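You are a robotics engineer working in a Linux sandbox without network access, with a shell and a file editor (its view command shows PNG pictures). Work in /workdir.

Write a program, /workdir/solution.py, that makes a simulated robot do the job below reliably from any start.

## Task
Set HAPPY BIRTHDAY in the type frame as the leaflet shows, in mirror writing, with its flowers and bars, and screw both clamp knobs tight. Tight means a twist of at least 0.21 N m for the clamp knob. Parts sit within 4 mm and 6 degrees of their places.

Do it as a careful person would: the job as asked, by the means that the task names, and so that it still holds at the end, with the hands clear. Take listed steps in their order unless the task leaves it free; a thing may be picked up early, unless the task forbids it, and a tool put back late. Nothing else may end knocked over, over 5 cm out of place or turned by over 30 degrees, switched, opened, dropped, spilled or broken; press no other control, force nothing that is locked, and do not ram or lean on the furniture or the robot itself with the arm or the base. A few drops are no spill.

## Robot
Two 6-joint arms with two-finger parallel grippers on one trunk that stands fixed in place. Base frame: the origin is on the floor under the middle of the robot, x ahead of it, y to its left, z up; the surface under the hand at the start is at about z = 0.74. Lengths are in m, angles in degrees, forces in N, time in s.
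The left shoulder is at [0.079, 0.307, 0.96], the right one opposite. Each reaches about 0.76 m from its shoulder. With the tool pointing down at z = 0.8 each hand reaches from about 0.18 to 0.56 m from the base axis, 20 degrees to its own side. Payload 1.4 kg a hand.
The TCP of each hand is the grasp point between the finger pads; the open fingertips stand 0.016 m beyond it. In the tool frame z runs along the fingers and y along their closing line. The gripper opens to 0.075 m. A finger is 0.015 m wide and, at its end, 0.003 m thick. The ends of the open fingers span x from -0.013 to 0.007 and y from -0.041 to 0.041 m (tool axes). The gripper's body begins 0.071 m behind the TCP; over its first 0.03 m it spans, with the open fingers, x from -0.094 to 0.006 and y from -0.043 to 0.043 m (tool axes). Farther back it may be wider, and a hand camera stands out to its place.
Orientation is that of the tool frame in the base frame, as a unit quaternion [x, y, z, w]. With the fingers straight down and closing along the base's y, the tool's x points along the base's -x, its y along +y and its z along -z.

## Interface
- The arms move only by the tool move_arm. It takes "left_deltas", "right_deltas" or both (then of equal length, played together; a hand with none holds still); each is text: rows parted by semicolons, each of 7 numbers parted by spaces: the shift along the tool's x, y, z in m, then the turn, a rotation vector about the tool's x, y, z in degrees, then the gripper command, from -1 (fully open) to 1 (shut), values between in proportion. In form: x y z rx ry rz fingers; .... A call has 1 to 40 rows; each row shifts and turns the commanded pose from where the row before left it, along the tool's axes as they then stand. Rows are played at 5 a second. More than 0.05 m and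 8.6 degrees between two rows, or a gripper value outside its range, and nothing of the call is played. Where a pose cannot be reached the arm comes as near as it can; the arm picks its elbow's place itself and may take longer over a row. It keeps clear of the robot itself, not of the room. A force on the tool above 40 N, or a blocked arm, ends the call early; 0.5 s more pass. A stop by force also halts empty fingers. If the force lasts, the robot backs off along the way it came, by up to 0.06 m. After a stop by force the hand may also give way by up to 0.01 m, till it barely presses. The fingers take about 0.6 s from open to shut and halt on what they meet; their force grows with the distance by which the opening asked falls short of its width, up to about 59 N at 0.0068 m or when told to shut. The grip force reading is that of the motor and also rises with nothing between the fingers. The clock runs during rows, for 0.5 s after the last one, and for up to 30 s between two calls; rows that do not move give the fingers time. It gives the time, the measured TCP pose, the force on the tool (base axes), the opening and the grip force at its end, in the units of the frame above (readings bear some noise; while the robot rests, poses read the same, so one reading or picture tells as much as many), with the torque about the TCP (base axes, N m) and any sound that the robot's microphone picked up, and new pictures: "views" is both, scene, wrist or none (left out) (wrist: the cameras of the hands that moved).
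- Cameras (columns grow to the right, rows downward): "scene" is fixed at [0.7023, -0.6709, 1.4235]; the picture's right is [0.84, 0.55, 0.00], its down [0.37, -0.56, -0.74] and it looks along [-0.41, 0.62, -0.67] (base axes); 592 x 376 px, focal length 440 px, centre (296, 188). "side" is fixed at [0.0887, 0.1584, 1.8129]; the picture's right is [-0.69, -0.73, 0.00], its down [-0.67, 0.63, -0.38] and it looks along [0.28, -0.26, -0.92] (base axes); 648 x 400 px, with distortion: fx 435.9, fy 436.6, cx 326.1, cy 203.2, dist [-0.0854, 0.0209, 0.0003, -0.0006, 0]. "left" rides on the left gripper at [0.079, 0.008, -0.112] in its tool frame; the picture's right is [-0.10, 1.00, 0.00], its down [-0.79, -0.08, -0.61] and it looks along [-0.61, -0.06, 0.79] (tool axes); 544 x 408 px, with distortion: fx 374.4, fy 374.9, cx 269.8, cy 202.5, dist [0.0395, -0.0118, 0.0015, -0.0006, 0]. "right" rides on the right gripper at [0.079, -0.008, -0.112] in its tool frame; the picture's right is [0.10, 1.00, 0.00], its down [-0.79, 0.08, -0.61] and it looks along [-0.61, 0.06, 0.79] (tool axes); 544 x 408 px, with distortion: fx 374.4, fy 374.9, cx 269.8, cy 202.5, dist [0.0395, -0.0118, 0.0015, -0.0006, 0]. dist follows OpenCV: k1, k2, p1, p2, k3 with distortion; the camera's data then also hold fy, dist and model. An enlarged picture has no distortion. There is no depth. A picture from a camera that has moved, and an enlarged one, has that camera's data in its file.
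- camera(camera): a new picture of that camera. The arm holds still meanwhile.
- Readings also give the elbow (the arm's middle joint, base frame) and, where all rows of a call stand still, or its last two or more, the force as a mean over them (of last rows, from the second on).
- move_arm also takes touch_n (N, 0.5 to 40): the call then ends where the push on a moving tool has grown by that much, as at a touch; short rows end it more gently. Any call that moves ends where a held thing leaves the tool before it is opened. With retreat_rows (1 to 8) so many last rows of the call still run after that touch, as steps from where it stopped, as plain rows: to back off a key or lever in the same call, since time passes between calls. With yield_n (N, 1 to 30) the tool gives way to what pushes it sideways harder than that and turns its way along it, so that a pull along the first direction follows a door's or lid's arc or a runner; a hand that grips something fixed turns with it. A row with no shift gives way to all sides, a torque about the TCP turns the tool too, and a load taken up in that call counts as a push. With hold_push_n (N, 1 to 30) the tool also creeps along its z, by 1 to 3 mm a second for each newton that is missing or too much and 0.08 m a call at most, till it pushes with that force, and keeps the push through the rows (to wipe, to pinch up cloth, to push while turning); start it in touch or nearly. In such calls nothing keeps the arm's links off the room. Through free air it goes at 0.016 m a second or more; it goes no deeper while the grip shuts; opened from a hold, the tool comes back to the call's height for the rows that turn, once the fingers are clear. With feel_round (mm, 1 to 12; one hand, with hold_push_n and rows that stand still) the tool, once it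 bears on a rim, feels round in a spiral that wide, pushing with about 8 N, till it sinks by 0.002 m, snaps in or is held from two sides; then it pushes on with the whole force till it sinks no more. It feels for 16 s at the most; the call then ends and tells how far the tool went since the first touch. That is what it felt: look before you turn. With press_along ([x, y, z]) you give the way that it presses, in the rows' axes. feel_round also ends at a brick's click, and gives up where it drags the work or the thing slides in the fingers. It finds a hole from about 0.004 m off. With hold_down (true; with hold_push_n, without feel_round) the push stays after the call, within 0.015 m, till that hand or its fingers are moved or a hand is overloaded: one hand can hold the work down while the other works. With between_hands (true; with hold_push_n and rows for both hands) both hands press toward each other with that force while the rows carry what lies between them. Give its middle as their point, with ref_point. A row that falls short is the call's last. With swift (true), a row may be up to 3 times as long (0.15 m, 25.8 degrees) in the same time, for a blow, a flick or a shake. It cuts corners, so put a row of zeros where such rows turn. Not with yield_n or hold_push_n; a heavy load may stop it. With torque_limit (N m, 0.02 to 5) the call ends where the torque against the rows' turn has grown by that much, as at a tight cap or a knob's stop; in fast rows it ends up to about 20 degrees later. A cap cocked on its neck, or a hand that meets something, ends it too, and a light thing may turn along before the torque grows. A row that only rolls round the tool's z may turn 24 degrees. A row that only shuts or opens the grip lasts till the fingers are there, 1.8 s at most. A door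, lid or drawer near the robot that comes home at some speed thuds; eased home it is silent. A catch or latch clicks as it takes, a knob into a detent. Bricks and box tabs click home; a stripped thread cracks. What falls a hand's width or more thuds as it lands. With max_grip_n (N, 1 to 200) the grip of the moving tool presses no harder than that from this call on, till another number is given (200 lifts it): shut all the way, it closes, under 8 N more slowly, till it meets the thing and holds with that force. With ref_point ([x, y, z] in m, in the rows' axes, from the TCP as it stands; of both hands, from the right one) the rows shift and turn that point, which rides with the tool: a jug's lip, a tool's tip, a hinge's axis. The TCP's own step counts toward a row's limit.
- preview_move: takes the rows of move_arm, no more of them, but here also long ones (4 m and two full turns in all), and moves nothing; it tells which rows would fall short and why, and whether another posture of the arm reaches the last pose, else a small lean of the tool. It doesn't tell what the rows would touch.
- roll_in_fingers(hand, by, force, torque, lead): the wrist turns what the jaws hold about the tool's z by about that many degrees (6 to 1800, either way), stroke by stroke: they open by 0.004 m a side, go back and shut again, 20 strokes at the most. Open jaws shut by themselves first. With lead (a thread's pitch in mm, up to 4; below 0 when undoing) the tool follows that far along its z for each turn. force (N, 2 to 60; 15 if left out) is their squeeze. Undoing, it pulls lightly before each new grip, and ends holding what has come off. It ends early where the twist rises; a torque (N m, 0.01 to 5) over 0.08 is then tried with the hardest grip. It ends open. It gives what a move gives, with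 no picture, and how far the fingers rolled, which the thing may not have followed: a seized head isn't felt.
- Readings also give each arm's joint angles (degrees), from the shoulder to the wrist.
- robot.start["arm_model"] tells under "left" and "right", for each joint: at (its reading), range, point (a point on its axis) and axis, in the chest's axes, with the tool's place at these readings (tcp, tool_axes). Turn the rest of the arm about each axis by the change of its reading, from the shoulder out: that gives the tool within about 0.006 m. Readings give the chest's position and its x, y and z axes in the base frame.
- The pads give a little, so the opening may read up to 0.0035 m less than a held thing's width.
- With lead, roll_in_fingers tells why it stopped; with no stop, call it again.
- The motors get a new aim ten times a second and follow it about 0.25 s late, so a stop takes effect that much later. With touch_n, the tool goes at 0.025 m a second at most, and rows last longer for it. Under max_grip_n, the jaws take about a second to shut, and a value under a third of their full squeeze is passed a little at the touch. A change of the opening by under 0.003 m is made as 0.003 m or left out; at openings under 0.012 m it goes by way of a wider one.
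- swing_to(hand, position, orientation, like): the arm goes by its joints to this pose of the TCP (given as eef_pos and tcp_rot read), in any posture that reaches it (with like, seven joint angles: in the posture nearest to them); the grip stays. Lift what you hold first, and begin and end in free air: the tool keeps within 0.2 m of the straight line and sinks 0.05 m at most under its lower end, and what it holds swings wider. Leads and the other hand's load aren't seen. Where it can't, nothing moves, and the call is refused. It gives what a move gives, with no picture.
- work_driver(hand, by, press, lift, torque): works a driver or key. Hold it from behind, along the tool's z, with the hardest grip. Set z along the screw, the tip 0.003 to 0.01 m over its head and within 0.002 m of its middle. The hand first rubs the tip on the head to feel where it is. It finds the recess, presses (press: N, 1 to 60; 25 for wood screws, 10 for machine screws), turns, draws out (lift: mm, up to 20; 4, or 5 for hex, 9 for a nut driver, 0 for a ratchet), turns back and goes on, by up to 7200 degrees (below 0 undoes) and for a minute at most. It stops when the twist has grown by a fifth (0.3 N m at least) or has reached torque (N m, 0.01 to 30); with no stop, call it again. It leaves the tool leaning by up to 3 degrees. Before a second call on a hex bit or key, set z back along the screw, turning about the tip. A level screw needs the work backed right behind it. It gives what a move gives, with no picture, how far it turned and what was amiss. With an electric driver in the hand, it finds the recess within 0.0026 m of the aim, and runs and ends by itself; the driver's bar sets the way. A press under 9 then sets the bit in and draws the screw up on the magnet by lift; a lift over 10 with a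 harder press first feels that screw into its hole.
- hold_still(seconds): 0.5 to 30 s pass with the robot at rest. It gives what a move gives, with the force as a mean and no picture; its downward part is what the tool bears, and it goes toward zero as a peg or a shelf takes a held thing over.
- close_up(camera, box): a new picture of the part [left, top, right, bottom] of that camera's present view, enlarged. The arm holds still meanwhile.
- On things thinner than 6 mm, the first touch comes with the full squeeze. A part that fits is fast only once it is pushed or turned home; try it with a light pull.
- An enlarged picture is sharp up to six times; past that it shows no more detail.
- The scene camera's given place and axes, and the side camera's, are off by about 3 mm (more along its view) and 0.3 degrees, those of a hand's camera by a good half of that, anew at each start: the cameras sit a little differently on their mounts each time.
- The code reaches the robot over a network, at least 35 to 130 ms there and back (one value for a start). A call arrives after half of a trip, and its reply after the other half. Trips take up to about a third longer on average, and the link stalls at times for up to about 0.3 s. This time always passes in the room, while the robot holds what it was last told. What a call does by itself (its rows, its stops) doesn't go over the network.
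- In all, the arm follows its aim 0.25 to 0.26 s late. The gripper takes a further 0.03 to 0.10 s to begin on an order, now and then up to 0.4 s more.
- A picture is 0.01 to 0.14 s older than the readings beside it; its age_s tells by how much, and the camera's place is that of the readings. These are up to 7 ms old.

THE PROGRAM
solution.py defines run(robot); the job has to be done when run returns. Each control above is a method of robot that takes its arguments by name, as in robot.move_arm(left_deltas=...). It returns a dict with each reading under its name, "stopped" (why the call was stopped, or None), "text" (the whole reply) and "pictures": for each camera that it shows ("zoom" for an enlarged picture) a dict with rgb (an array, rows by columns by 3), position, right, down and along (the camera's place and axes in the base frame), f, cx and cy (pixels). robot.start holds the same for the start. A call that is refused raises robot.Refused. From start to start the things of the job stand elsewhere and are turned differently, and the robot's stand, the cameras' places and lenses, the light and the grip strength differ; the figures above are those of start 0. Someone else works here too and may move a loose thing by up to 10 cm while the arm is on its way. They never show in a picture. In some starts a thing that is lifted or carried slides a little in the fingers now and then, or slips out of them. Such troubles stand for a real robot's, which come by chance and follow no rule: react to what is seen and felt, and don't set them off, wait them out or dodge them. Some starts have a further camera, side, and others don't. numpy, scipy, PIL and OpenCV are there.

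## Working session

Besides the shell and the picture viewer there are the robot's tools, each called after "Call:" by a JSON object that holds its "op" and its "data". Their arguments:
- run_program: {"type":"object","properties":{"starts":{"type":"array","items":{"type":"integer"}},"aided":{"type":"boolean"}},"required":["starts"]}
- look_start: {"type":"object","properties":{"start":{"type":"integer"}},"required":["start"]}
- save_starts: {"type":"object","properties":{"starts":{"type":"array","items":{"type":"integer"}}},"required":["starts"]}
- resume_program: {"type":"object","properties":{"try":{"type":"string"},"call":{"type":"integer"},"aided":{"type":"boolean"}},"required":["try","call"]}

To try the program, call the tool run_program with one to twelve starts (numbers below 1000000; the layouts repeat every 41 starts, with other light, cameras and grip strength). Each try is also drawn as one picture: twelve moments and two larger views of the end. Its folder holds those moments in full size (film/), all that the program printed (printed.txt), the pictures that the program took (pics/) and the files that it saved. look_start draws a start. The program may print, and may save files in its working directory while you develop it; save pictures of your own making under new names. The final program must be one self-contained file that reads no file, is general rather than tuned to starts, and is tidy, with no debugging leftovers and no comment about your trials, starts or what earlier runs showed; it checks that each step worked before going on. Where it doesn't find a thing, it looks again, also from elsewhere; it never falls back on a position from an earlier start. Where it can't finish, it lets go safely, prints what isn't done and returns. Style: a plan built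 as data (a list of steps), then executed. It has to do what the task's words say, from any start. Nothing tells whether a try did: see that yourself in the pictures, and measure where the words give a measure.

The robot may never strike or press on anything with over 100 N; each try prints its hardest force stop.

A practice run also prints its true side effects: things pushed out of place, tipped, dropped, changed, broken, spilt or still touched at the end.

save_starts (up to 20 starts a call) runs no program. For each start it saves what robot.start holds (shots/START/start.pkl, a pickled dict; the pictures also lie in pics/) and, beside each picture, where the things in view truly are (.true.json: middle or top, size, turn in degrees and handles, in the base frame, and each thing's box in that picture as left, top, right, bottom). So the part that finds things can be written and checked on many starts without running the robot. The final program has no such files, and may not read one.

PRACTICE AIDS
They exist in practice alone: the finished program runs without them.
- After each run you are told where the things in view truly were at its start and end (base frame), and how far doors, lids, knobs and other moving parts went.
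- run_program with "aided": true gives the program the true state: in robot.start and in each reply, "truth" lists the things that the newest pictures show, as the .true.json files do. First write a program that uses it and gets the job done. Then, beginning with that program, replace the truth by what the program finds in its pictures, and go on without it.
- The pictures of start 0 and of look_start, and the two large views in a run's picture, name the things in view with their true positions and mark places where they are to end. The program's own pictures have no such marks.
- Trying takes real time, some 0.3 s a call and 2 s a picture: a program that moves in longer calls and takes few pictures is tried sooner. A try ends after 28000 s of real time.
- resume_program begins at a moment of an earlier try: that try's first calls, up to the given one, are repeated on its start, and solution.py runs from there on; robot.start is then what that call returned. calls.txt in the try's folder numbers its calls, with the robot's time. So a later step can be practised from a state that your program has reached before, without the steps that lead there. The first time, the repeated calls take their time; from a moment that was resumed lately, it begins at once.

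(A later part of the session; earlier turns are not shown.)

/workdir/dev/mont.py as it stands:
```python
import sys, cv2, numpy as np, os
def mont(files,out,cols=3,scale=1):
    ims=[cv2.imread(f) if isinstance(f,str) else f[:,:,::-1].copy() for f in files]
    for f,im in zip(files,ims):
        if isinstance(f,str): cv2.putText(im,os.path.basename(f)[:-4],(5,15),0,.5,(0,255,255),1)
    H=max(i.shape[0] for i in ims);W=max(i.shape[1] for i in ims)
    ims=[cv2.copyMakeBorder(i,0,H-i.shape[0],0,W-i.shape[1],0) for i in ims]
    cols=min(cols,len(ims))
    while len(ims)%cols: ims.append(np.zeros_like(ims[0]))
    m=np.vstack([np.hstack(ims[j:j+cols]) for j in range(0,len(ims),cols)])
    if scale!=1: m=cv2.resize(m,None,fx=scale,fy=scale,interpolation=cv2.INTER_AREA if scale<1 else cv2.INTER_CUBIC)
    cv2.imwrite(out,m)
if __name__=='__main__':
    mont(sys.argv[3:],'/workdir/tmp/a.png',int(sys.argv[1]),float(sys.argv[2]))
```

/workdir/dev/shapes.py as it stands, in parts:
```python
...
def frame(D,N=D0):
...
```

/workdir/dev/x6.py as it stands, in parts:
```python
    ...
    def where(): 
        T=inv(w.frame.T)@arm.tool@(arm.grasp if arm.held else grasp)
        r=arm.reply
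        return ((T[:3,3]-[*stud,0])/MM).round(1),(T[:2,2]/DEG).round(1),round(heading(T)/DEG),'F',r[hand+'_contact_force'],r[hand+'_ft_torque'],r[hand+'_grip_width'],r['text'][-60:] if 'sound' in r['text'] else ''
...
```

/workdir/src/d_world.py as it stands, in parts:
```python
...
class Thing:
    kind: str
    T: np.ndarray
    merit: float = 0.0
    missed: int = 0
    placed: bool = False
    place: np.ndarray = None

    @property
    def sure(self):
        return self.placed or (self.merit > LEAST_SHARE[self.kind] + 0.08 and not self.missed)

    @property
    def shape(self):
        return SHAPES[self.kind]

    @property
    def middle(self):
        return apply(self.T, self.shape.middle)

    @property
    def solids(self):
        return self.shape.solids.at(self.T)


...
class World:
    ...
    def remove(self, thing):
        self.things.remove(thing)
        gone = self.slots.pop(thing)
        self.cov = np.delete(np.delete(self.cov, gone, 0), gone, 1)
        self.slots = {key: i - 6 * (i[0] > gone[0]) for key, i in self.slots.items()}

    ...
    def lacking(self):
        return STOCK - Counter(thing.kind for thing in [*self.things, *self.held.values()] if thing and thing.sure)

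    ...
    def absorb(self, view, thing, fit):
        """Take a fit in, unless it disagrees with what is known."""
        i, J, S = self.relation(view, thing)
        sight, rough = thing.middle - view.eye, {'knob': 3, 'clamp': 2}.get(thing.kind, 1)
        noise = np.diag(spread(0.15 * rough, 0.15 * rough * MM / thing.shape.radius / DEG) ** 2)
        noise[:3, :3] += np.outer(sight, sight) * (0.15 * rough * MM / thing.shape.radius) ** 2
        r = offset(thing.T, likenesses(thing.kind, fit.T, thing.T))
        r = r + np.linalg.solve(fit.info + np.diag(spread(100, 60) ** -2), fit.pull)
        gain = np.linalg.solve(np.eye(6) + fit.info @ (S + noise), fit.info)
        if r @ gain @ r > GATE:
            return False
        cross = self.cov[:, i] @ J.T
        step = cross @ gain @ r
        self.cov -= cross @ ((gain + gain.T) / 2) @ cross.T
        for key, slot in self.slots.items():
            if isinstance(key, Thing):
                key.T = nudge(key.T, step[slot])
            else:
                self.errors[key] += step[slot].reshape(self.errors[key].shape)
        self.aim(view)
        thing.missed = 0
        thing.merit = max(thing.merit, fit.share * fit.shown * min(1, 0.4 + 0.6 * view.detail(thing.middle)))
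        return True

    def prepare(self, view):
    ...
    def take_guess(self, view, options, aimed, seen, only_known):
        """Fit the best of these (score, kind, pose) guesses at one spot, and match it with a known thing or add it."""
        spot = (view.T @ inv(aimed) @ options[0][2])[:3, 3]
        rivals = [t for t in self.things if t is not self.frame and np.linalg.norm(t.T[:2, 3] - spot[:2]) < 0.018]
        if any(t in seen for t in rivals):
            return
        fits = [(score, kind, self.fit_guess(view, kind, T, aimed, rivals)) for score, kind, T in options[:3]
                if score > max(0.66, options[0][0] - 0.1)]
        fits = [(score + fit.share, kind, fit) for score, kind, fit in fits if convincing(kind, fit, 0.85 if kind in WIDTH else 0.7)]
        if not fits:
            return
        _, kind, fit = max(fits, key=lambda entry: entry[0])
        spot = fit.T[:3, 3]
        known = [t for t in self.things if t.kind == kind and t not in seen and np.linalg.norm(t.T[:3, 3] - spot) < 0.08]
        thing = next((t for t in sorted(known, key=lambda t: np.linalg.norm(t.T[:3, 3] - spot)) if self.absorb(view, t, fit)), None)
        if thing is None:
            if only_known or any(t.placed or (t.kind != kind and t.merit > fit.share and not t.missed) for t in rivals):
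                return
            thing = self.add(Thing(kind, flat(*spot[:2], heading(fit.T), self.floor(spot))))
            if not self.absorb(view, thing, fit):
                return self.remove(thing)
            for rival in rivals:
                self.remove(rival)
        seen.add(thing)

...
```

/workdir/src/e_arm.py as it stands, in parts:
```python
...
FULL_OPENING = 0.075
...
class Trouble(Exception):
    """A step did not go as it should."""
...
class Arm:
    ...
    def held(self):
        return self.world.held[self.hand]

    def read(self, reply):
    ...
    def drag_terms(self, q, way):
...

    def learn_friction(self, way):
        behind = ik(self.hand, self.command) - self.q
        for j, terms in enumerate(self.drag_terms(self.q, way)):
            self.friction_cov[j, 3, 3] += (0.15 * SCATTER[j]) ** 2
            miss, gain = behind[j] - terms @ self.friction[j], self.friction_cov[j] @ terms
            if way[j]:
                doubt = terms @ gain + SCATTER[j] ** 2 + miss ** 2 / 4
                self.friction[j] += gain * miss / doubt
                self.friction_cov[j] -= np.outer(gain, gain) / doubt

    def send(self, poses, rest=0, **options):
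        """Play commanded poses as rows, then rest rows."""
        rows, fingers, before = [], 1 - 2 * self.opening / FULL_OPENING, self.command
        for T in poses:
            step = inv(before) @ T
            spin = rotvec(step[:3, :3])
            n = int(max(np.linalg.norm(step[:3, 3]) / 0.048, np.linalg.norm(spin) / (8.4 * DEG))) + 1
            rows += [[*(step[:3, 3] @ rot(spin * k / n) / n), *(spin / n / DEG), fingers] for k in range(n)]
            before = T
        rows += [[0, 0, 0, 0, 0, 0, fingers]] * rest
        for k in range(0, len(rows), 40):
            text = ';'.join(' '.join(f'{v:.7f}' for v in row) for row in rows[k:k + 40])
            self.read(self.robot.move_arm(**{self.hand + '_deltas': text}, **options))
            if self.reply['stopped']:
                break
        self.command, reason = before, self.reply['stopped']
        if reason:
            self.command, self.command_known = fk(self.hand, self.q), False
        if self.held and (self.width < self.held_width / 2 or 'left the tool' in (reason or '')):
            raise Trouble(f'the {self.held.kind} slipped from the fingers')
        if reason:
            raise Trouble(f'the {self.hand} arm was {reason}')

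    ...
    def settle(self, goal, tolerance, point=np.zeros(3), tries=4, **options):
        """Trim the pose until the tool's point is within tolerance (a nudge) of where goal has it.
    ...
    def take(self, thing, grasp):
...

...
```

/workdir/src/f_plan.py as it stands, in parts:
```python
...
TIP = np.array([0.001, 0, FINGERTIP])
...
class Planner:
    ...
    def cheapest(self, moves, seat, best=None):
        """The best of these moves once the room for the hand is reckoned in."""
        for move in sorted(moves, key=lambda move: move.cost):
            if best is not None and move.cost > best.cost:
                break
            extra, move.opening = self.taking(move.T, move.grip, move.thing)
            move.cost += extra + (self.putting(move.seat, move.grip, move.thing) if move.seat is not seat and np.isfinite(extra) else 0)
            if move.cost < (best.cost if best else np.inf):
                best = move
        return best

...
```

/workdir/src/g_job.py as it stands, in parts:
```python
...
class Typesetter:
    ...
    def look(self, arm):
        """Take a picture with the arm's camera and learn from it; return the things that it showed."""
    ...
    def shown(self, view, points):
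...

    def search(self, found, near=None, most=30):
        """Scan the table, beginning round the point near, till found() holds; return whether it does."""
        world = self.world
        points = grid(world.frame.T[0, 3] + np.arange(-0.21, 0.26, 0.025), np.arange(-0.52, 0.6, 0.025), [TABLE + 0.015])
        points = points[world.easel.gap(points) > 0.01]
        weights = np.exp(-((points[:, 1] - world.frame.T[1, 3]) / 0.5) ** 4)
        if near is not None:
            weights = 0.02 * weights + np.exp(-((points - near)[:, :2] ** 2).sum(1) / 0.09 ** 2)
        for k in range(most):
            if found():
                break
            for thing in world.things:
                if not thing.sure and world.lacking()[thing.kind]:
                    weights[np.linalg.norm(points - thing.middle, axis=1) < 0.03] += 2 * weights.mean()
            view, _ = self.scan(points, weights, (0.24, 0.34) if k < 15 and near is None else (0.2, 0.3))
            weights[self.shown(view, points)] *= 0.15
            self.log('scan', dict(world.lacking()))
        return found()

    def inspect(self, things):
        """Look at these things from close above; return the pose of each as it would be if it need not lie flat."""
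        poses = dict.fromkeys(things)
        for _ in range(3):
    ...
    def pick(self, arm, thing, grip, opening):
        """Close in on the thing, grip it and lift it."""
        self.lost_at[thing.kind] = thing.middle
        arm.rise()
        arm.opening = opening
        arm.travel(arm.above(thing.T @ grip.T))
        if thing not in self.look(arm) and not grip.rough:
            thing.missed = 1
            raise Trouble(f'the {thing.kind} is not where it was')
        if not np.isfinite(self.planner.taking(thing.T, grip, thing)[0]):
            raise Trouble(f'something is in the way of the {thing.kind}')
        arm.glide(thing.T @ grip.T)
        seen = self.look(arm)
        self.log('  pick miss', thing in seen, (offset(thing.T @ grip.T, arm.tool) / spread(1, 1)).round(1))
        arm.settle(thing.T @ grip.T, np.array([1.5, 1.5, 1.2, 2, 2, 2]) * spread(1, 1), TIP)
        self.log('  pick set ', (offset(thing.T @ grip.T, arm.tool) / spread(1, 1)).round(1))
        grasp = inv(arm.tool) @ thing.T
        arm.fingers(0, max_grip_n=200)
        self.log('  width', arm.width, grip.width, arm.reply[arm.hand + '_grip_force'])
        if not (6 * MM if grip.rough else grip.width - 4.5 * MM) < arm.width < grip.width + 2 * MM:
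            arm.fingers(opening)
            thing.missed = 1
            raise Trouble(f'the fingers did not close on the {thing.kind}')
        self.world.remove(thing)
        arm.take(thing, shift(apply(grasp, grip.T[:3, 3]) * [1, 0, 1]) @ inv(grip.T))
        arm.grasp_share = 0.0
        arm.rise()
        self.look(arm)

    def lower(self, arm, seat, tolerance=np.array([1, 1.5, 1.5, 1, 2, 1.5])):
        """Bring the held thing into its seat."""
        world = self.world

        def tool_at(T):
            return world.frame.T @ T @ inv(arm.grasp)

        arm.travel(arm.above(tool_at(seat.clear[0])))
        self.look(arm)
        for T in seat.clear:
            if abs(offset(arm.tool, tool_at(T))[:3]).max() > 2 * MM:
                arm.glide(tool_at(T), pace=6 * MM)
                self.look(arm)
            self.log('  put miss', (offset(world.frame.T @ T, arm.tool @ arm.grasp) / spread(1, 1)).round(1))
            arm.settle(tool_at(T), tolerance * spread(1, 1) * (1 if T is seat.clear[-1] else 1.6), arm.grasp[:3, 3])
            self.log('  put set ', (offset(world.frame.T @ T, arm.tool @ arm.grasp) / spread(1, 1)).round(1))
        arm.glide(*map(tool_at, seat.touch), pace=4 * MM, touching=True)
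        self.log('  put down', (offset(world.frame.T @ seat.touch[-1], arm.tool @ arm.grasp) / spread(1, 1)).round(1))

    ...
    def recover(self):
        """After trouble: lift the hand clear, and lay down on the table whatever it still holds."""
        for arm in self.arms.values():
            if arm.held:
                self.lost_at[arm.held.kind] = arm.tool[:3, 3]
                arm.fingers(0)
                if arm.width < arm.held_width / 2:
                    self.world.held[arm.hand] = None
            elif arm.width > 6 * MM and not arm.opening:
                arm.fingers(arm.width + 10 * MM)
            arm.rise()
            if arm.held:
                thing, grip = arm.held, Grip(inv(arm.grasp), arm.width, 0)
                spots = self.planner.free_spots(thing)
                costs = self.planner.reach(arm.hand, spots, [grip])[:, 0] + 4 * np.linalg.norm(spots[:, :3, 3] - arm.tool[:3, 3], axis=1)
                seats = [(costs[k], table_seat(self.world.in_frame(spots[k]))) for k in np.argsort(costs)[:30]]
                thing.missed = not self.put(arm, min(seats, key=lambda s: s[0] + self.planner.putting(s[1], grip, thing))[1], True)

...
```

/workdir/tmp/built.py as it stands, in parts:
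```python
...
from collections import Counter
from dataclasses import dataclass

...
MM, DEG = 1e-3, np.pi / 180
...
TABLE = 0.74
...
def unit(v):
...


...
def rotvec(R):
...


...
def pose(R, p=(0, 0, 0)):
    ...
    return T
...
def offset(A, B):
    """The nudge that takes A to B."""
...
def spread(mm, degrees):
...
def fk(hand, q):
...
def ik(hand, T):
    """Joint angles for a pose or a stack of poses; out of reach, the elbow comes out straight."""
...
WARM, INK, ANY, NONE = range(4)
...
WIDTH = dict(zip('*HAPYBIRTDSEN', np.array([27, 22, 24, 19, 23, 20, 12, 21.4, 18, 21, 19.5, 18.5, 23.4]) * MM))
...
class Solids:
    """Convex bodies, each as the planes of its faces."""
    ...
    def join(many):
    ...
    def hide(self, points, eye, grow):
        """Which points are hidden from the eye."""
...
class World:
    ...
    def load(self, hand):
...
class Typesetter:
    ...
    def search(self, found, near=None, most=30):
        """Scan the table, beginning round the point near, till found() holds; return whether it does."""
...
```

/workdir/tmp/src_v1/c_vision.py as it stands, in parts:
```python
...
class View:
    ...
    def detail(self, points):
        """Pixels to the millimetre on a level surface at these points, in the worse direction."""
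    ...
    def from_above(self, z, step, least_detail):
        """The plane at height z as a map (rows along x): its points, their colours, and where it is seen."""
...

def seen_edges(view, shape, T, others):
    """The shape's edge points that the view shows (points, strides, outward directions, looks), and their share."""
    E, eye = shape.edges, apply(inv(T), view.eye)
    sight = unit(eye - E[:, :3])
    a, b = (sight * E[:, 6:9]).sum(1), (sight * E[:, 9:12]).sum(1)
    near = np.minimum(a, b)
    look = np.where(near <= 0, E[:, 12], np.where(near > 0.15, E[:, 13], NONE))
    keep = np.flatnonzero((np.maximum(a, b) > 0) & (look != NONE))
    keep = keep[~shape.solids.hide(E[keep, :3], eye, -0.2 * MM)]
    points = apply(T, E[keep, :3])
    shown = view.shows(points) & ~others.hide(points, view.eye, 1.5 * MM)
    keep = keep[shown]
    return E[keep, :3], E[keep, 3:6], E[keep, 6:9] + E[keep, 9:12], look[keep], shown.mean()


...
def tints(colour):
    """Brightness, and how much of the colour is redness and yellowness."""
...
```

View /workdir/tmp/a.png

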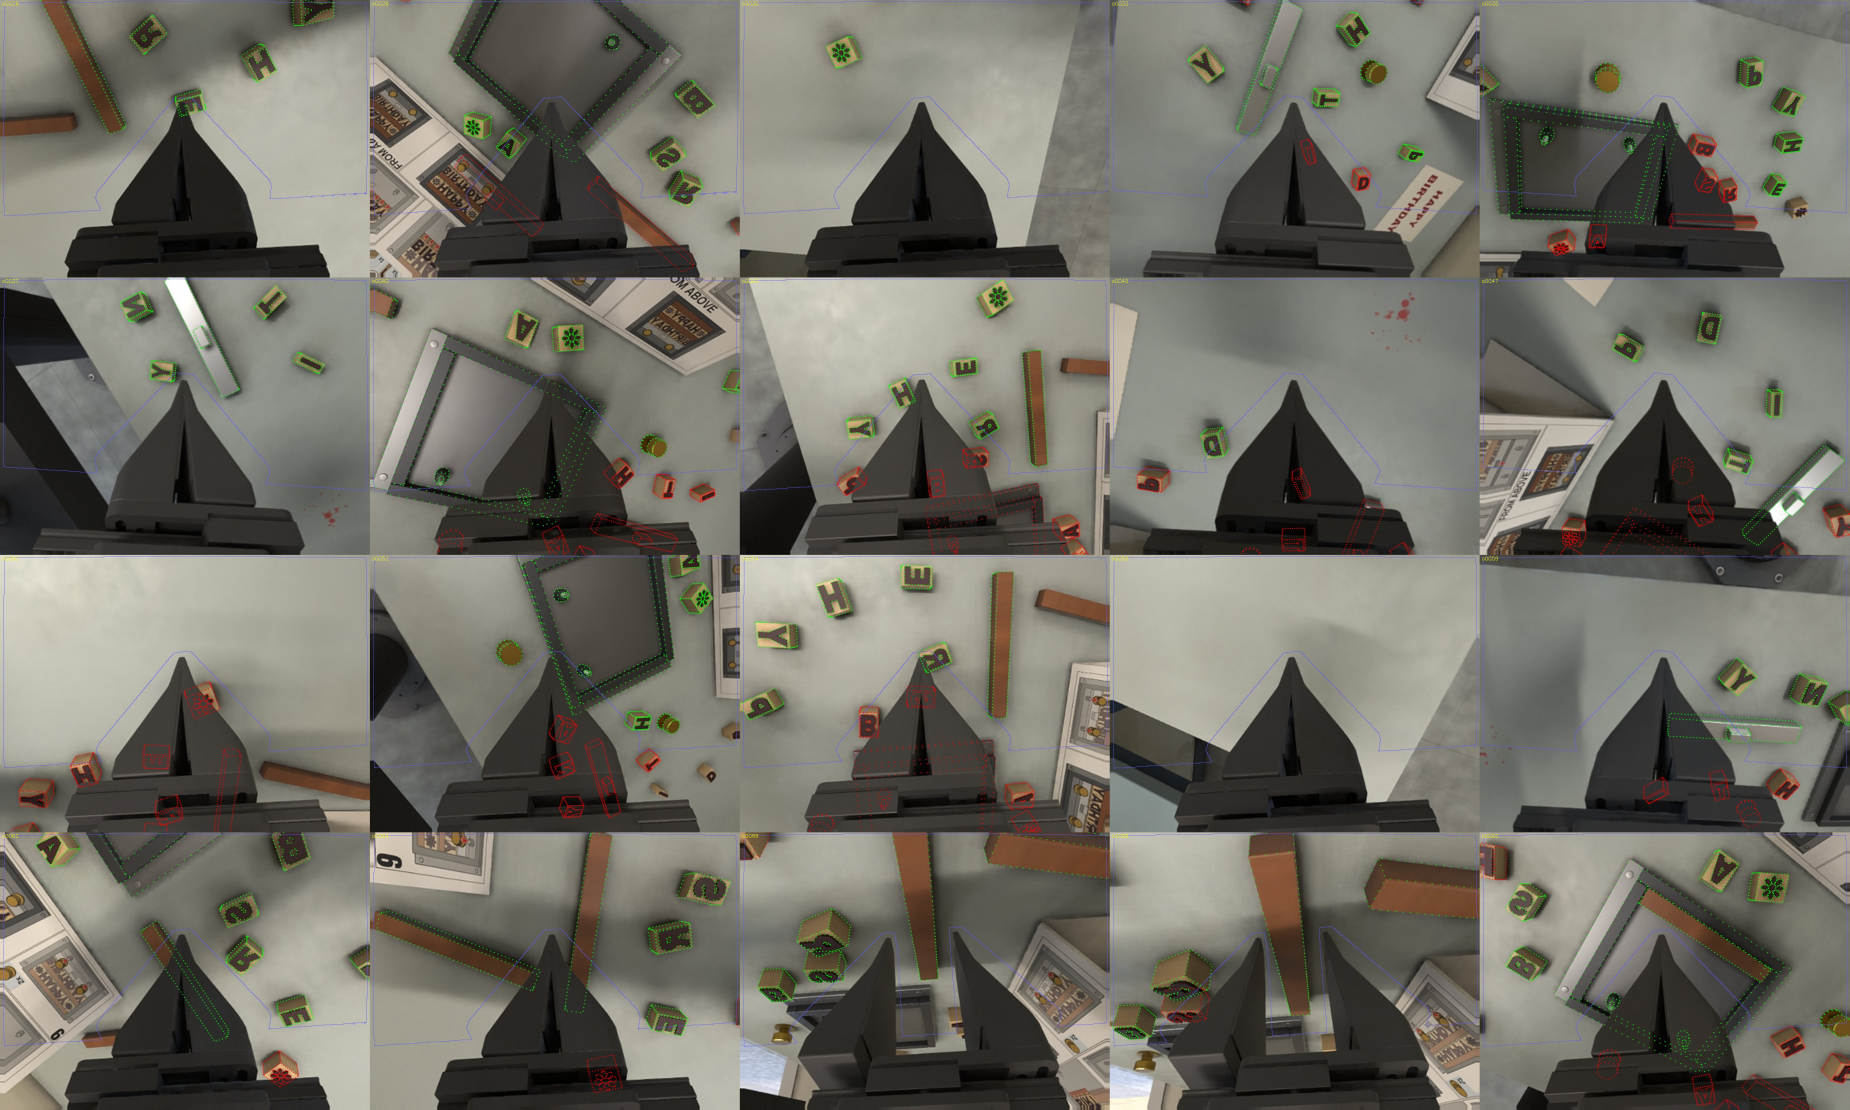

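```bash
cd /workdir && python3 - <<'E'
import re,glob,numpy as np
np.set_printoptions(precision=1,suppress=True,linewidth=200)
for key in ('pick set','put set','put down'):
    A=[]
    for f in glob.glob('runs/01[678]*/out.txt'):
        for l in open(f):
            if key in l: A.append([float(x) for x in re.search(r'\[(.*)\]',l).group(1).split()])
    A=np.abs(np.array(A));print(key,len(A));print(np.percentile(A,[50,90,98,100],axis=0))
E
python3 - <<'E'
import json
for i in (0,3,7,12):
    j=json.load(open(f'/workdir/shots/{i}/pics/000_scene.json'));print({k:j[k] for k in j if k!='rgb'})
E
python3 dev/mont.py 3 1 shots/{0,3,7,12,15,19}/pics/000_scene.png
```

```text
pick set 40
[[ 0.6  0.6  0.6  0.2  0.1  0.2]
 [ 1.3  1.2  1.1  0.7  0.3  0.6]
 [ 3.7  1.9 11.3  1.8  1.4  1.3]
 [ 3.8  2.4 15.2  3.   2.   1.6]]
put set 73
[[0.6 0.5 0.6 0.1 0.1 0.1]
 [0.9 1.2 1.4 0.4 0.5 0.4]
 [2.  1.6 2.1 0.6 1.  1.2]
 [2.7 1.6 4.6 0.7 1.1 2. ]]
put down 40
[[1.  3.8 1.4 0.3 0.2 0.2]
 [2.6 5.  4.4 0.7 0.6 0.5]
 [3.5 5.4 6.7 1.3 1.  1.3]
 [4.6 5.9 8.3 1.3 1.5 1.5]]
{'position': [0.7023, -0.6709, 1.4235], 'right': [0.8367, 0.5476, 0.0], 'down': [0.366, -0.5592, -0.7439], 'along': [-0.4074, 0.6224, -0.6683], 'f': 439.6, 'cx': 296.0, 'cy': 188.0, 'age_s': 0.036}
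{'position': [0.6762, -0.6012, 1.663], 'right': [0.8927, 0.4507, 0.0], 'down': [0.3694, -0.7318, -0.5727], 'along': [-0.2581, 0.5112, -0.8198], 'f': 396.4, 'cx': 296.0, 'cy': 188.0, 'age_s': 0.073}
{'position': [0.1906, 1.1138, 1.7069], 'right': [-0.9814, -0.1922, 0.0], 'down': [-0.1246, 0.6365, -0.7612], 'along': [0.1463, -0.747, -0.6486], 'f': 516.5, 'cx': 296.0, 'cy': 188.0, 'age_s': 0.028}
{'position': [0.7042, 0.6221, 1.6019], 'right': [-0.8726, 0.4884, 0.0], 'down': [0.3912, 0.699, -0.5987], 'along': [-0.2924, -0.5224, -0.801], 'f': 415.0, 'cx': 296.0, 'cy': 188.0, 'age_s': 0.107}
```

View /workdir/tmp/a.png

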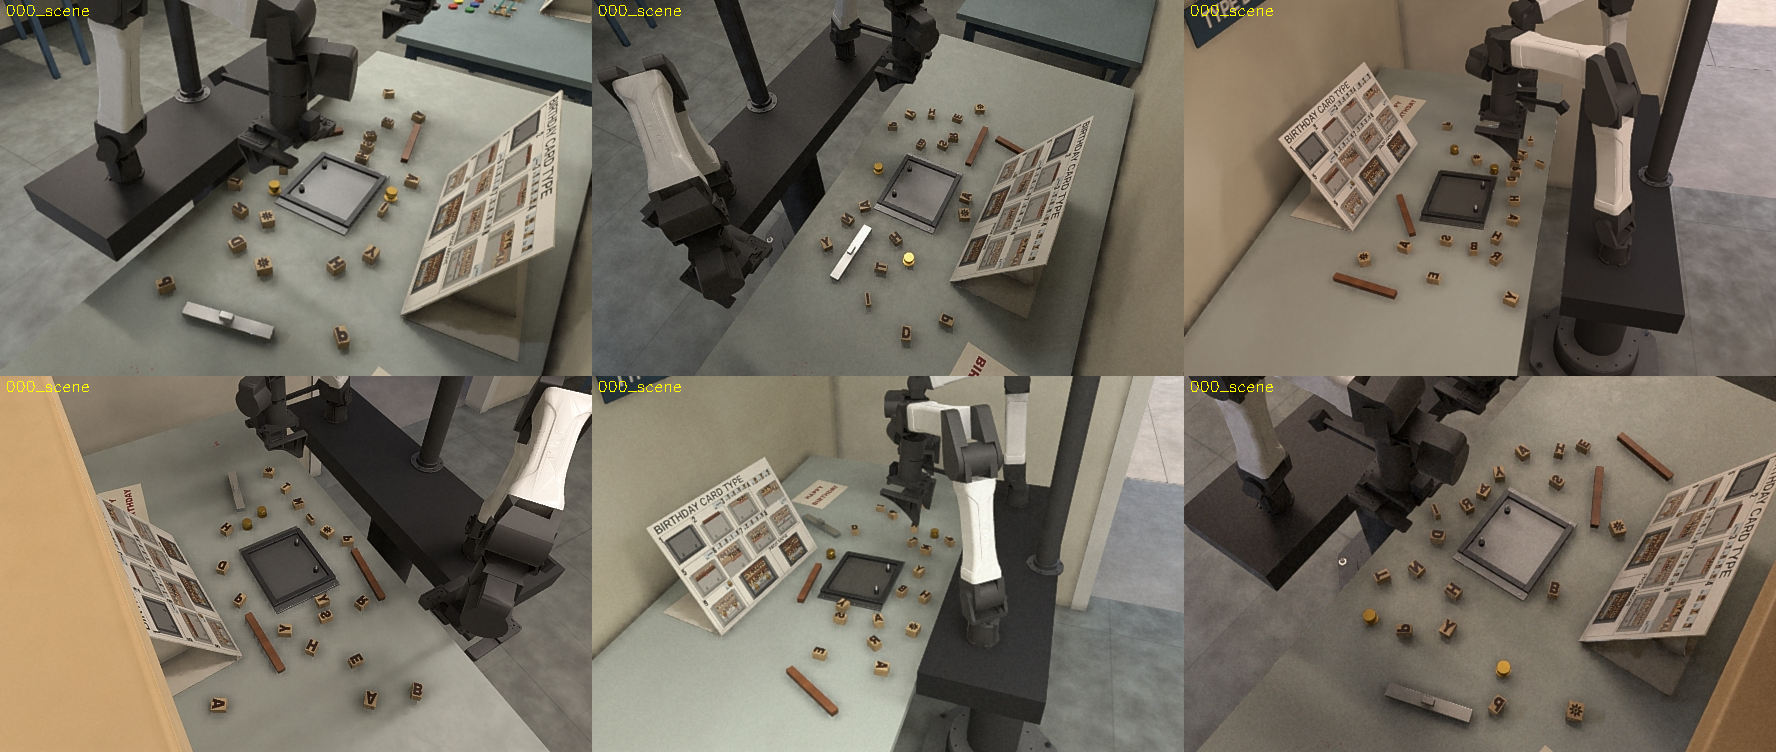

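```bash
cd /workdir && python3 - <<'E'
p='src/c_vision.py';s=open(p).read()
s=s.replace('''    look = np.where(near <= 0, E[:, 12], np.where(near > 0.15, E[:, 13], NONE))
''','''    look = np.where(near <= 0, E[:, 12], np.where(near > 0.15, E[:, 13], NONE))
    look[(look == INK) & (unit(eye - shape.middle)[2] < LEGIBLE)] = NONE
''')
s=s.replace('''def seen_edges(''','''LEGIBLE = np.sin(35 * DEG)


def seen_edges(''')
open(p,'w').write(s)

p='src/d_world.py';s=open(p).read()
s=s.replace("from dataclasses","from dataclasses")
s=s.replace('''    place: np.ndarray = None
''','''    place: np.ndarray = None
    failures: tuple = ()
''')
s=s.replace('''            if only_known or any(''','''            if only_known or (kind in WIDTH and unit(view.eye - spot)[2] < LEGIBLE + 0.05):
                return
            if any(''')
s=s.replace('''        thing.missed = 0
        thing.merit = max(thing.merit, fit.share * fit.shown * min(1, 0.4 + 0.6 * view.detail(thing.middle)))
''','''        thing.missed = 0
        if thing.kind not in WIDTH or unit(view.eye - thing.middle)[2] > LEGIBLE:
            thing.merit = max(thing.merit, fit.share * fit.shown * min(1, 0.4 + 0.6 * view.detail(thing.middle)))
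''')
s+='''
    def strays(self, view):
        """Points on the table where the view shows wood or brass that no known thing accounts for."""
        above = view.from_above(TABLE, 5 * MM, 0.3)
        if above is None:
            return np.zeros((0, 3))
        points, colour, seen = above
        _, red, yellow = tints(colour)
        points = points[cv2.erode((seen & (red + yellow > 0.4) & (yellow > 0.15)).astype(np.uint8), np.ones((2, 2))) > 0]
        known = Solids.join(thing.solids for thing in self.things if thing.sure)
        return points[~known.hide(points, view.eye, 7 * MM) & ~self.easel.hide(points, view.eye, 0.02)]
'''
open(p,'w').write(s)

p='src/e_arm.py';s=open(p).read()
s=s.replace('''            if self.reply['stopped']:
                break
        self.command, reason = before, self.reply['stopped']
        if reason:
            self.command, self.command_known = fk(self.hand, self.q), False
''','''            short = short or 'out of reach' in self.reply['text']
            if self.reply['stopped']:
                break
        self.command, reason = before, self.reply['stopped']
        if reason or short:
            reached = fk(self.hand, self.q)
            self.command, self.command_known = reached if reason else pose(reached[:3, :3], before[:3, 3]), False
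''')
s=s.replace("rows, fingers, before = [], 1 - 2 * self.opening / FULL_OPENING, self.command","rows, fingers, before, short = [], 1 - 2 * self.opening / FULL_OPENING, self.command, False")
s=s.replace('''        behind = ik(self.hand, self.command) - self.q
        for j, terms in enumerate(self.drag_terms(self.q, way)):
''','''        behind, all_terms = ik(self.hand, self.command) - self.q, self.drag_terms(self.q, way)
        if abs(way * (behind - (all_terms * self.friction).sum(1))).max() > 2 * DEG:
            self.command_known = False
        for j, terms in enumerate(all_terms if self.command_known else ()):
''')
open(p,'w').write(s)

p='src/f_plan.py';s=open(p).read()
s=s.replace('''            move.cost += extra + (self.putting''','''            R = (move.T @ move.grip.T)[:3, :3]
            extra += sum(5 * np.exp(-(rotvec(R.T @ failed) ** 2).sum() / (20 * DEG) ** 2) for failed in move.thing.failures[1:])
            move.cost += extra + (self.putting''')
open(p,'w').write(s)

p='src/g_job.py';s=open(p).read()
s=s.replace('''        for k in range(most):
            if found():''','''        interest = np.full(len(points), 3.0)
        for k in range(most):
            if found():''')
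s=s.replace('''            weights[self.shown(view, points)] *= 0.15
            self.log('scan', dict(world.lacking()))
''','''            weights[self.shown(view, points)] *= 0.15
            apart = np.linalg.norm(points[:, None] - world.strays(view), axis=2).min(1, initial=1)
            hinted = apart < (0.07 if world.lacking()['bar'] else 0.035)
            weights[hinted] += interest[hinted]
            interest[hinted] *= 0.4
            self.log('scan', dict(world.lacking()), (apart < 0.02).sum())
''')
s=s.replace('''        if thing not in self.look(arm) and not grip.rough:
            thing.missed = 1
            raise Trouble(f'the {thing.kind} is not where it was')
''','''        first_try, thing.failures = not thing.failures, (*thing.failures, (thing.T @ grip.T)[:3, :3])
        if thing not in self.look(arm) and (first_try or not thing.sure) and not grip.rough:
            thing.missed = 1
            raise Trouble(f'the {thing.kind} is not where it was')
''')
s=s.replace('''        arm.settle(thing.T @ grip.T, np.array([1.5, 1.5, 1.2, 2, 2, 2]) * spread(1, 1), TIP)
''','''        if arm.settle(thing.T @ grip.T, np.array([1.5, 1.5, 1.2, 2, 2, 2]) * spread(1, 1), TIP) > 4.5:
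            raise Trouble(f'the hand does not get to the {thing.kind}')
''')
s=s.replace('''        self.world.remove(thing)
        arm.take(''','''        self.world.remove(thing)
        thing.failures = ()
        arm.take(''')
s=s.replace('''            arm.settle(tool_at(T), tolerance * spread(1, 1) * (1 if T is seat.clear[-1] else 1.6), arm.grasp[:3, 3])
            self.log('  put set ', (offset(world.frame.T @ T, arm.tool @ arm.grasp) / spread(1, 1)).round(1))
''','''            miss = arm.settle(tool_at(T), tolerance * spread(1, 1) * (1 if T is seat.clear[-1] else 1.6), arm.grasp[:3, 3])
            self.log('  put set ', (offset(world.frame.T @ T, arm.tool @ arm.grasp) / spread(1, 1)).round(1))
            if miss > 6:
                raise Trouble(f'the {arm.held.kind} does not get to its place')
''')
s=s.replace('''        for arm in self.arms.values():
            if arm.held:
                self.lost_at''','''        self.arms[self.busy].command_known = False
        for arm in self.arms.values():
            if arm.held:
                self.lost_at''')
open(p,'w').write(s)
E
grep -n "self.lost_at\[arm.held.kind\]" -B4 src/g_job.py; sh dev/build.sh dev/rec.py dev/full.py; python3 dev/again.py runs/018_start2 -n; tail -8 tmp/again/out.txt; grep scan tmp/again/out.txt
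```

```text
257-        """After trouble: lift the hand clear, and lay down on the table whatever it still holds."""
258-        self.arms[self.busy].command_known = False
259-        for arm in self.arms.values():
260-            if arm.held:
261:                self.lost_at[arm.held.kind] = arm.tool[:3, 3]
replay: call 17 differs: move_arm swing_to
   0     0 == find the type frame
  14    32 frame [0.465 0.099 0.74 ] easel [(np.float64(0.7108492425192152), array([0.682, 0.057]), np.float64(0.11999138607461016))]
  14    32 == find the parts
  16    38 scan {'*': 2, 'H': 1, 'A': 1, 'R': 1, 'bar': 2, 'clamp': 1} 6
  16    38 scan {'*': 2, 'H': 1, 'A': 1, 'R': 1, 'bar': 2, 'clamp': 1} 6
```

Call:
{"op": "run_program", "data": {"starts": [2,3,5,6]}}

```text
start 2: the program ran to its end; ended at 853 s after 521 calls; force stops 0; side effects: none; picture: runs/019_start2/film.png
truly, at the start (base frame, m): flower type block middle [0.442, -0.133, 0.752], turned 43.0 degrees; letter h type block middle [0.306, -0.03, 0.752], turned 94.0 degrees; letter a type block middle [0.305, 0.177, 0.752], turned -176.0 degrees; letter p type block middle [0.302, 0.118, 0.752], turned -26.0 degrees; letter p type block middle [0.589, -0.068, 0.752], turned -1.0 degrees; letter y type block middle [0.348, 0.092, 0.752], turned -79.0 degrees; flower type block middle [0.409, 0.383, 0.752], turned -73.0 degrees; letter b type block middle [0.372, 0.248, 0.752], turned 170.0 degrees; letter i type block middle [0.401, -0.061, 0.752], turned 24.0 degrees; letter r type block middle [0.249, 0.159, 0.752], turned 177.0 degrees; letter t type block middle [0.281, 0.03, 0.752], turned 114.0 degrees; letter h type block middle [0.412, 0.319, 0.752], turned 165.0 degrees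; letter d type block middle [0.52, -0.169, 0.752], turned 163.0 degrees; letter a type block middle [0.608, 0.39, 0.752], turned -56.0 degrees; letter y type block middle [0.506, -0.091, 0.752], turned -24.0 degrees; spacing bar middle [0.516, 0.451, 0.747], turned -175.0 degrees
truly, at the end (base frame, m): flower type block middle [0.497, 0.179, 0.767], turned -90.0 degrees; letter h type block middle [0.498, 0.069, 0.758], turned 90.0 degrees; letter a type block middle [0.498, 0.092, 0.758], turned -90.0 degrees; letter p type block middle [0.498, 0.114, 0.758], turned -90.0 degrees; letter p type block middle [0.498, 0.133, 0.758], turned -90.0 degrees; letter y type block middle [0.498, 0.154, 0.758], turned -90.0 degrees; flower type block middle [0.498, 0.045, 0.758], turned 90.0 degrees; letter b type block middle [0.372, 0.248, 0.752], turned 170.0 degrees; letter i type block middle [0.401, -0.061, 0.752], turned 24.0 degrees; letter r type block middle [0.249, 0.159, 0.752], turned 177.0 degrees; letter t type block middle [0.281, 0.03, 0.752], turned 114.0 degrees; letter h type block middle [0.412, 0.319, 0.752], turned 165.0 degrees; letter d type block middle [0.52, -0.169, 0.752], turned 163.0 degrees; letter a type block middle [0.608, 0.39, 0.752], turned -56.0 degrees; letter y type block middle [0.506, -0.091, 0.752], turned -24.0 degrees; spacing bar middle [0.571, 0.117, 0.747], turned 88.0 degrees
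Stopped: the * does not lie flat in the frame. Not done: set * of *HAPPY*; lay spacing bar 2; close up the first row; set B of BIRTHDAY; set I of BIRTHDAY; set R of BIRTHDAY; set T of BIRTHDAY; set H of BIRTHDAY; set D of BIRTHDAY; set A of BIRTHDAY; set Y of BIRTHDAY; close up the second row; lay the clamp bar; start knob 1 on its stud; screw knob 1 tight; start knob 2 on its stud; screw knob 2 tight; take the hands clear.
828 s

start 3: the program ran to its end; ended at 1536 s after 702 calls; force stops 0; side effects: none; picture: runs/019_start3/film.png
truly, at the start (base frame, m): flower type block middle [0.607, -0.024, 0.752], turned -151.0 degrees; letter h type block middle [0.476, -0.17, 0.752], turned 64.0 degrees; letter a type block middle [0.592, 0.03, 0.752], turned 91.0 degrees; letter p type block middle [0.671, -0.305, 0.752], turned 92.0 degrees; letter p type block middle [0.291, 0.18, 0.752], turned -69.0 degrees; letter y type block middle [0.319, 0.251, 0.752], turned -96.0 degrees; flower type block middle [0.509, 0.377, 0.752], turned 114.0 degrees; letter b type block middle [0.401, 0.151, 0.752], turned 175.0 degrees; letter i type block middle [0.489, -0.344, 0.752], turned 36.0 degrees; letter r type block middle [0.479, 0.222, 0.752], turned -70.0 degrees; letter t type block middle [0.479, -0.259, 0.752], turned 106.0 degrees; letter h type block middle [0.379, 0.285, 0.752], turned -165.0 degrees; letter d type block middle [0.602, -0.373, 0.752], turned -158.0 degrees; letter a type block middle [0.357, -0.121, 0.752], turned 132.0 degrees; letter y type block middle [0.324, -0.264, 0.752], turned 54.0 degrees; spacing bar middle [0.555, 0.227, 0.747], turned -89.0 degrees
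truly, at the end (base frame, m): flower type block middle [0.508, -0.068, 0.758], turned -90.0 degrees; letter h type block middle [0.508, -0.044, 0.758], turned 90.0 degrees; letter a type block middle [0.592, 0.03, 0.752], turned 91.0 degrees; letter p type block middle [0.508, 0.02, 0.758], turned -90.0 degrees; letter p type block middle [0.508, 0.001, 0.758], turned -90.0 degrees; letter y type block middle [0.508, 0.041, 0.758], turned -90.0 degrees; flower type block middle [0.508, 0.066, 0.758], turned 90.0 degrees; letter b type block middle [0.401, 0.151, 0.752], turned 175.0 degrees; letter i type block middle [0.489, -0.344, 0.752], turned 36.0 degrees; letter r type block middle [0.479, 0.222, 0.752], turned -70.0 degrees; letter t type block middle [0.479, -0.259, 0.752], turned 106.0 degrees; letter h type block middle [0.379, 0.285, 0.752], turned -165.0 degrees; letter d type block middle [0.602, -0.373, 0.752], turned -158.0 degrees; letter a type block middle [0.507, -0.021, 0.758], turned -90.0 degrees; letter y type block middle [0.324, -0.264, 0.752], turned 54.0 degrees; spacing bar middle [0.532, -0.001, 0.753], turned -90.0 degrees
Stopped: no bar was found. Not done: lay spacing bar 2; close up the first row; set B of BIRTHDAY; set I of BIRTHDAY; set R of BIRTHDAY; set T of BIRTHDAY; set H of BIRTHDAY; set D of BIRTHDAY; set A of BIRTHDAY; set Y of BIRTHDAY; close up the second row; lay the clamp bar; start knob 1 on its stud; screw knob 1 tight; start knob 2 on its stud; screw knob 2 tight; take the hands clear.
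1246 s

start 5: the program ran to its end; ended at 1340 s after 695 calls; force stops 0; side effects: none; picture: runs/019_start5/film.png
truly, at the start (base frame, m): flower type block middle [0.228, -0.063, 0.752], turned 136.0 degrees; letter h type block middle [0.33, -0.26, 0.752], turned 66.0 degrees; letter a type block middle [0.274, 0.018, 0.752], turned -131.0 degrees; letter p type block middle [0.278, 0.179, 0.752], turned -55.0 degrees; letter p type block middle [0.331, -0.32, 0.752], turned -130.0 degrees; letter y type block middle [0.252, 0.099, 0.752], turned 5.0 degrees; flower type block middle [0.481, 0.233, 0.752], turned -8.0 degrees; letter b type block middle [0.574, 0.148, 0.752], turned 157.0 degrees; letter i type block middle [0.285, -0.042, 0.752], turned 123.0 degrees; letter r type block middle [0.302, 0.45, 0.752], turned 37.0 degrees; letter t type block middle [0.264, -0.2, 0.752], turned -110.0 degrees; letter h type block middle [0.447, 0.299, 0.752], turned 50.0 degrees; letter d type block middle [0.391, -0.239, 0.752], turned -57.0 degrees; letter a type block middle [0.539, -0.054, 0.752], turned -91.0 degrees; letter y type block middle [0.362, -0.138, 0.752], turned -146.0 degrees; spacing bar middle [0.524, 0.27, 0.747], turned -89.0 degrees
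truly, at the end (base frame, m): flower type block middle [0.458, 0.116, 0.758], turned -90.0 degrees; letter h type block middle [0.458, 0.006, 0.758], turned 90.0 degrees; letter a type block middle [0.458, 0.029, 0.758], turned -90.0 degrees; letter p type block middle [0.458, 0.07, 0.758], turned -90.0 degrees; letter p type block middle [0.458, 0.051, 0.758], turned -90.0 degrees; letter y type block middle [0.41, 0.12, 0.758], turned -90.0 degrees; flower type block middle [0.458, -0.018, 0.758], turned -90.0 degrees; letter b type block middle [0.41, -0.022, 0.758], turned -90.0 degrees; letter i type block middle [0.41, -0.006, 0.758], turned 90.0 degrees; letter r type block middle [0.41, 0.011, 0.758], turned -90.0 degrees; letter t type block middle [0.41, 0.031, 0.758], turned -90.0 degrees; letter h type block middle [0.41, 0.051, 0.758], turned -90.0 degrees; letter d type block middle [0.41, 0.072, 0.758], turned -90.0 degrees; letter a type block middle [0.41, 0.095, 0.758], turned -90.0 degrees; letter y type block middle [0.458, 0.091, 0.758], turned -90.0 degrees; spacing bar middle [0.434, 0.05, 0.753], turned 90.0 degrees
The type is set and both knobs are tight.
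1271 s

start 6: the program ran to its end; ended at 1290 s after 712 calls; force stops 0; side effects: none; picture: runs/019_start6/film.png
truly, at the start (base frame, m): flower type block middle [0.565, -0.027, 0.752], turned 86.0 degrees; letter h type block middle [0.204, -0.195, 0.752], turned 88.0 degrees; letter a type block middle [0.346, 0.314, 0.752], turned -146.0 degrees; letter p type block middle [0.292, -0.387, 0.752], turned 179.0 degrees; letter p type block middle [0.313, -0.289, 0.752], turned 122.0 degrees; letter y type block middle [0.399, 0.372, 0.752], turned 94.0 degrees; flower type block middle [0.367, 0.224, 0.752], turned 63.0 degrees; letter b type block middle [0.238, 0.27, 0.752], turned -169.0 degrees; letter i type block middle [0.267, -0.037, 0.752], turned 158.0 degrees; letter r type block middle [0.592, 0.36, 0.752], turned 171.0 degrees; letter t type block middle [0.229, 0.021, 0.752], turned -48.0 degrees; letter h type block middle [0.286, 0.331, 0.752], turned 0.0 degrees; letter d type block middle [0.409, -0.163, 0.752], turned 52.0 degrees; letter a type block middle [0.283, 0.085, 0.752], turned 26.0 degrees; letter y type block middle [0.556, 0.093, 0.752], turned 11.0 degrees; spacing bar middle [0.498, 0.21, 0.747], turned -86.0 degrees
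truly, at the end (base frame, m): flower type block middle [0.458, 0.066, 0.758], turned 90.0 degrees; letter h type block middle [0.41, 0.001, 0.758], turned 90.0 degrees; letter a type block middle [0.41, 0.045, 0.758], turned -90.0 degrees; letter p type block middle [0.458, 0.02, 0.758], turned -90.0 degrees; letter p type block middle [0.458, 0.001, 0.758], turned -90.0 degrees; letter y type block middle [0.458, 0.041, 0.758], turned -90.0 degrees; flower type block middle [0.458, -0.068, 0.758], turned -90.0 degrees; letter b type block middle [0.41, -0.072, 0.758], turned -90.0 degrees; letter i type block middle [0.41, -0.056, 0.758], turned -90.0 degrees; letter r type block middle [0.41, -0.039, 0.758], turned -90.0 degrees; letter t type block middle [0.41, -0.019, 0.758], turned -90.0 degrees; letter h type block middle [0.458, -0.044, 0.758], turned -90.0 degrees; letter d type block middle [0.41, 0.022, 0.758], turned -90.0 degrees; letter a type block middle [0.458, -0.021, 0.758], turned -90.0 degrees; letter y type block middle [0.41, 0.068, 0.758], turned -90.0 degrees; spacing bar middle [0.482, 0.0, 0.753], turned -90.0 degrees
Stopped: the knob slipped from the fingers. Not done: start knob 2 on its stud; screw knob 2 tight; take the hands clear.
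1281 s
```

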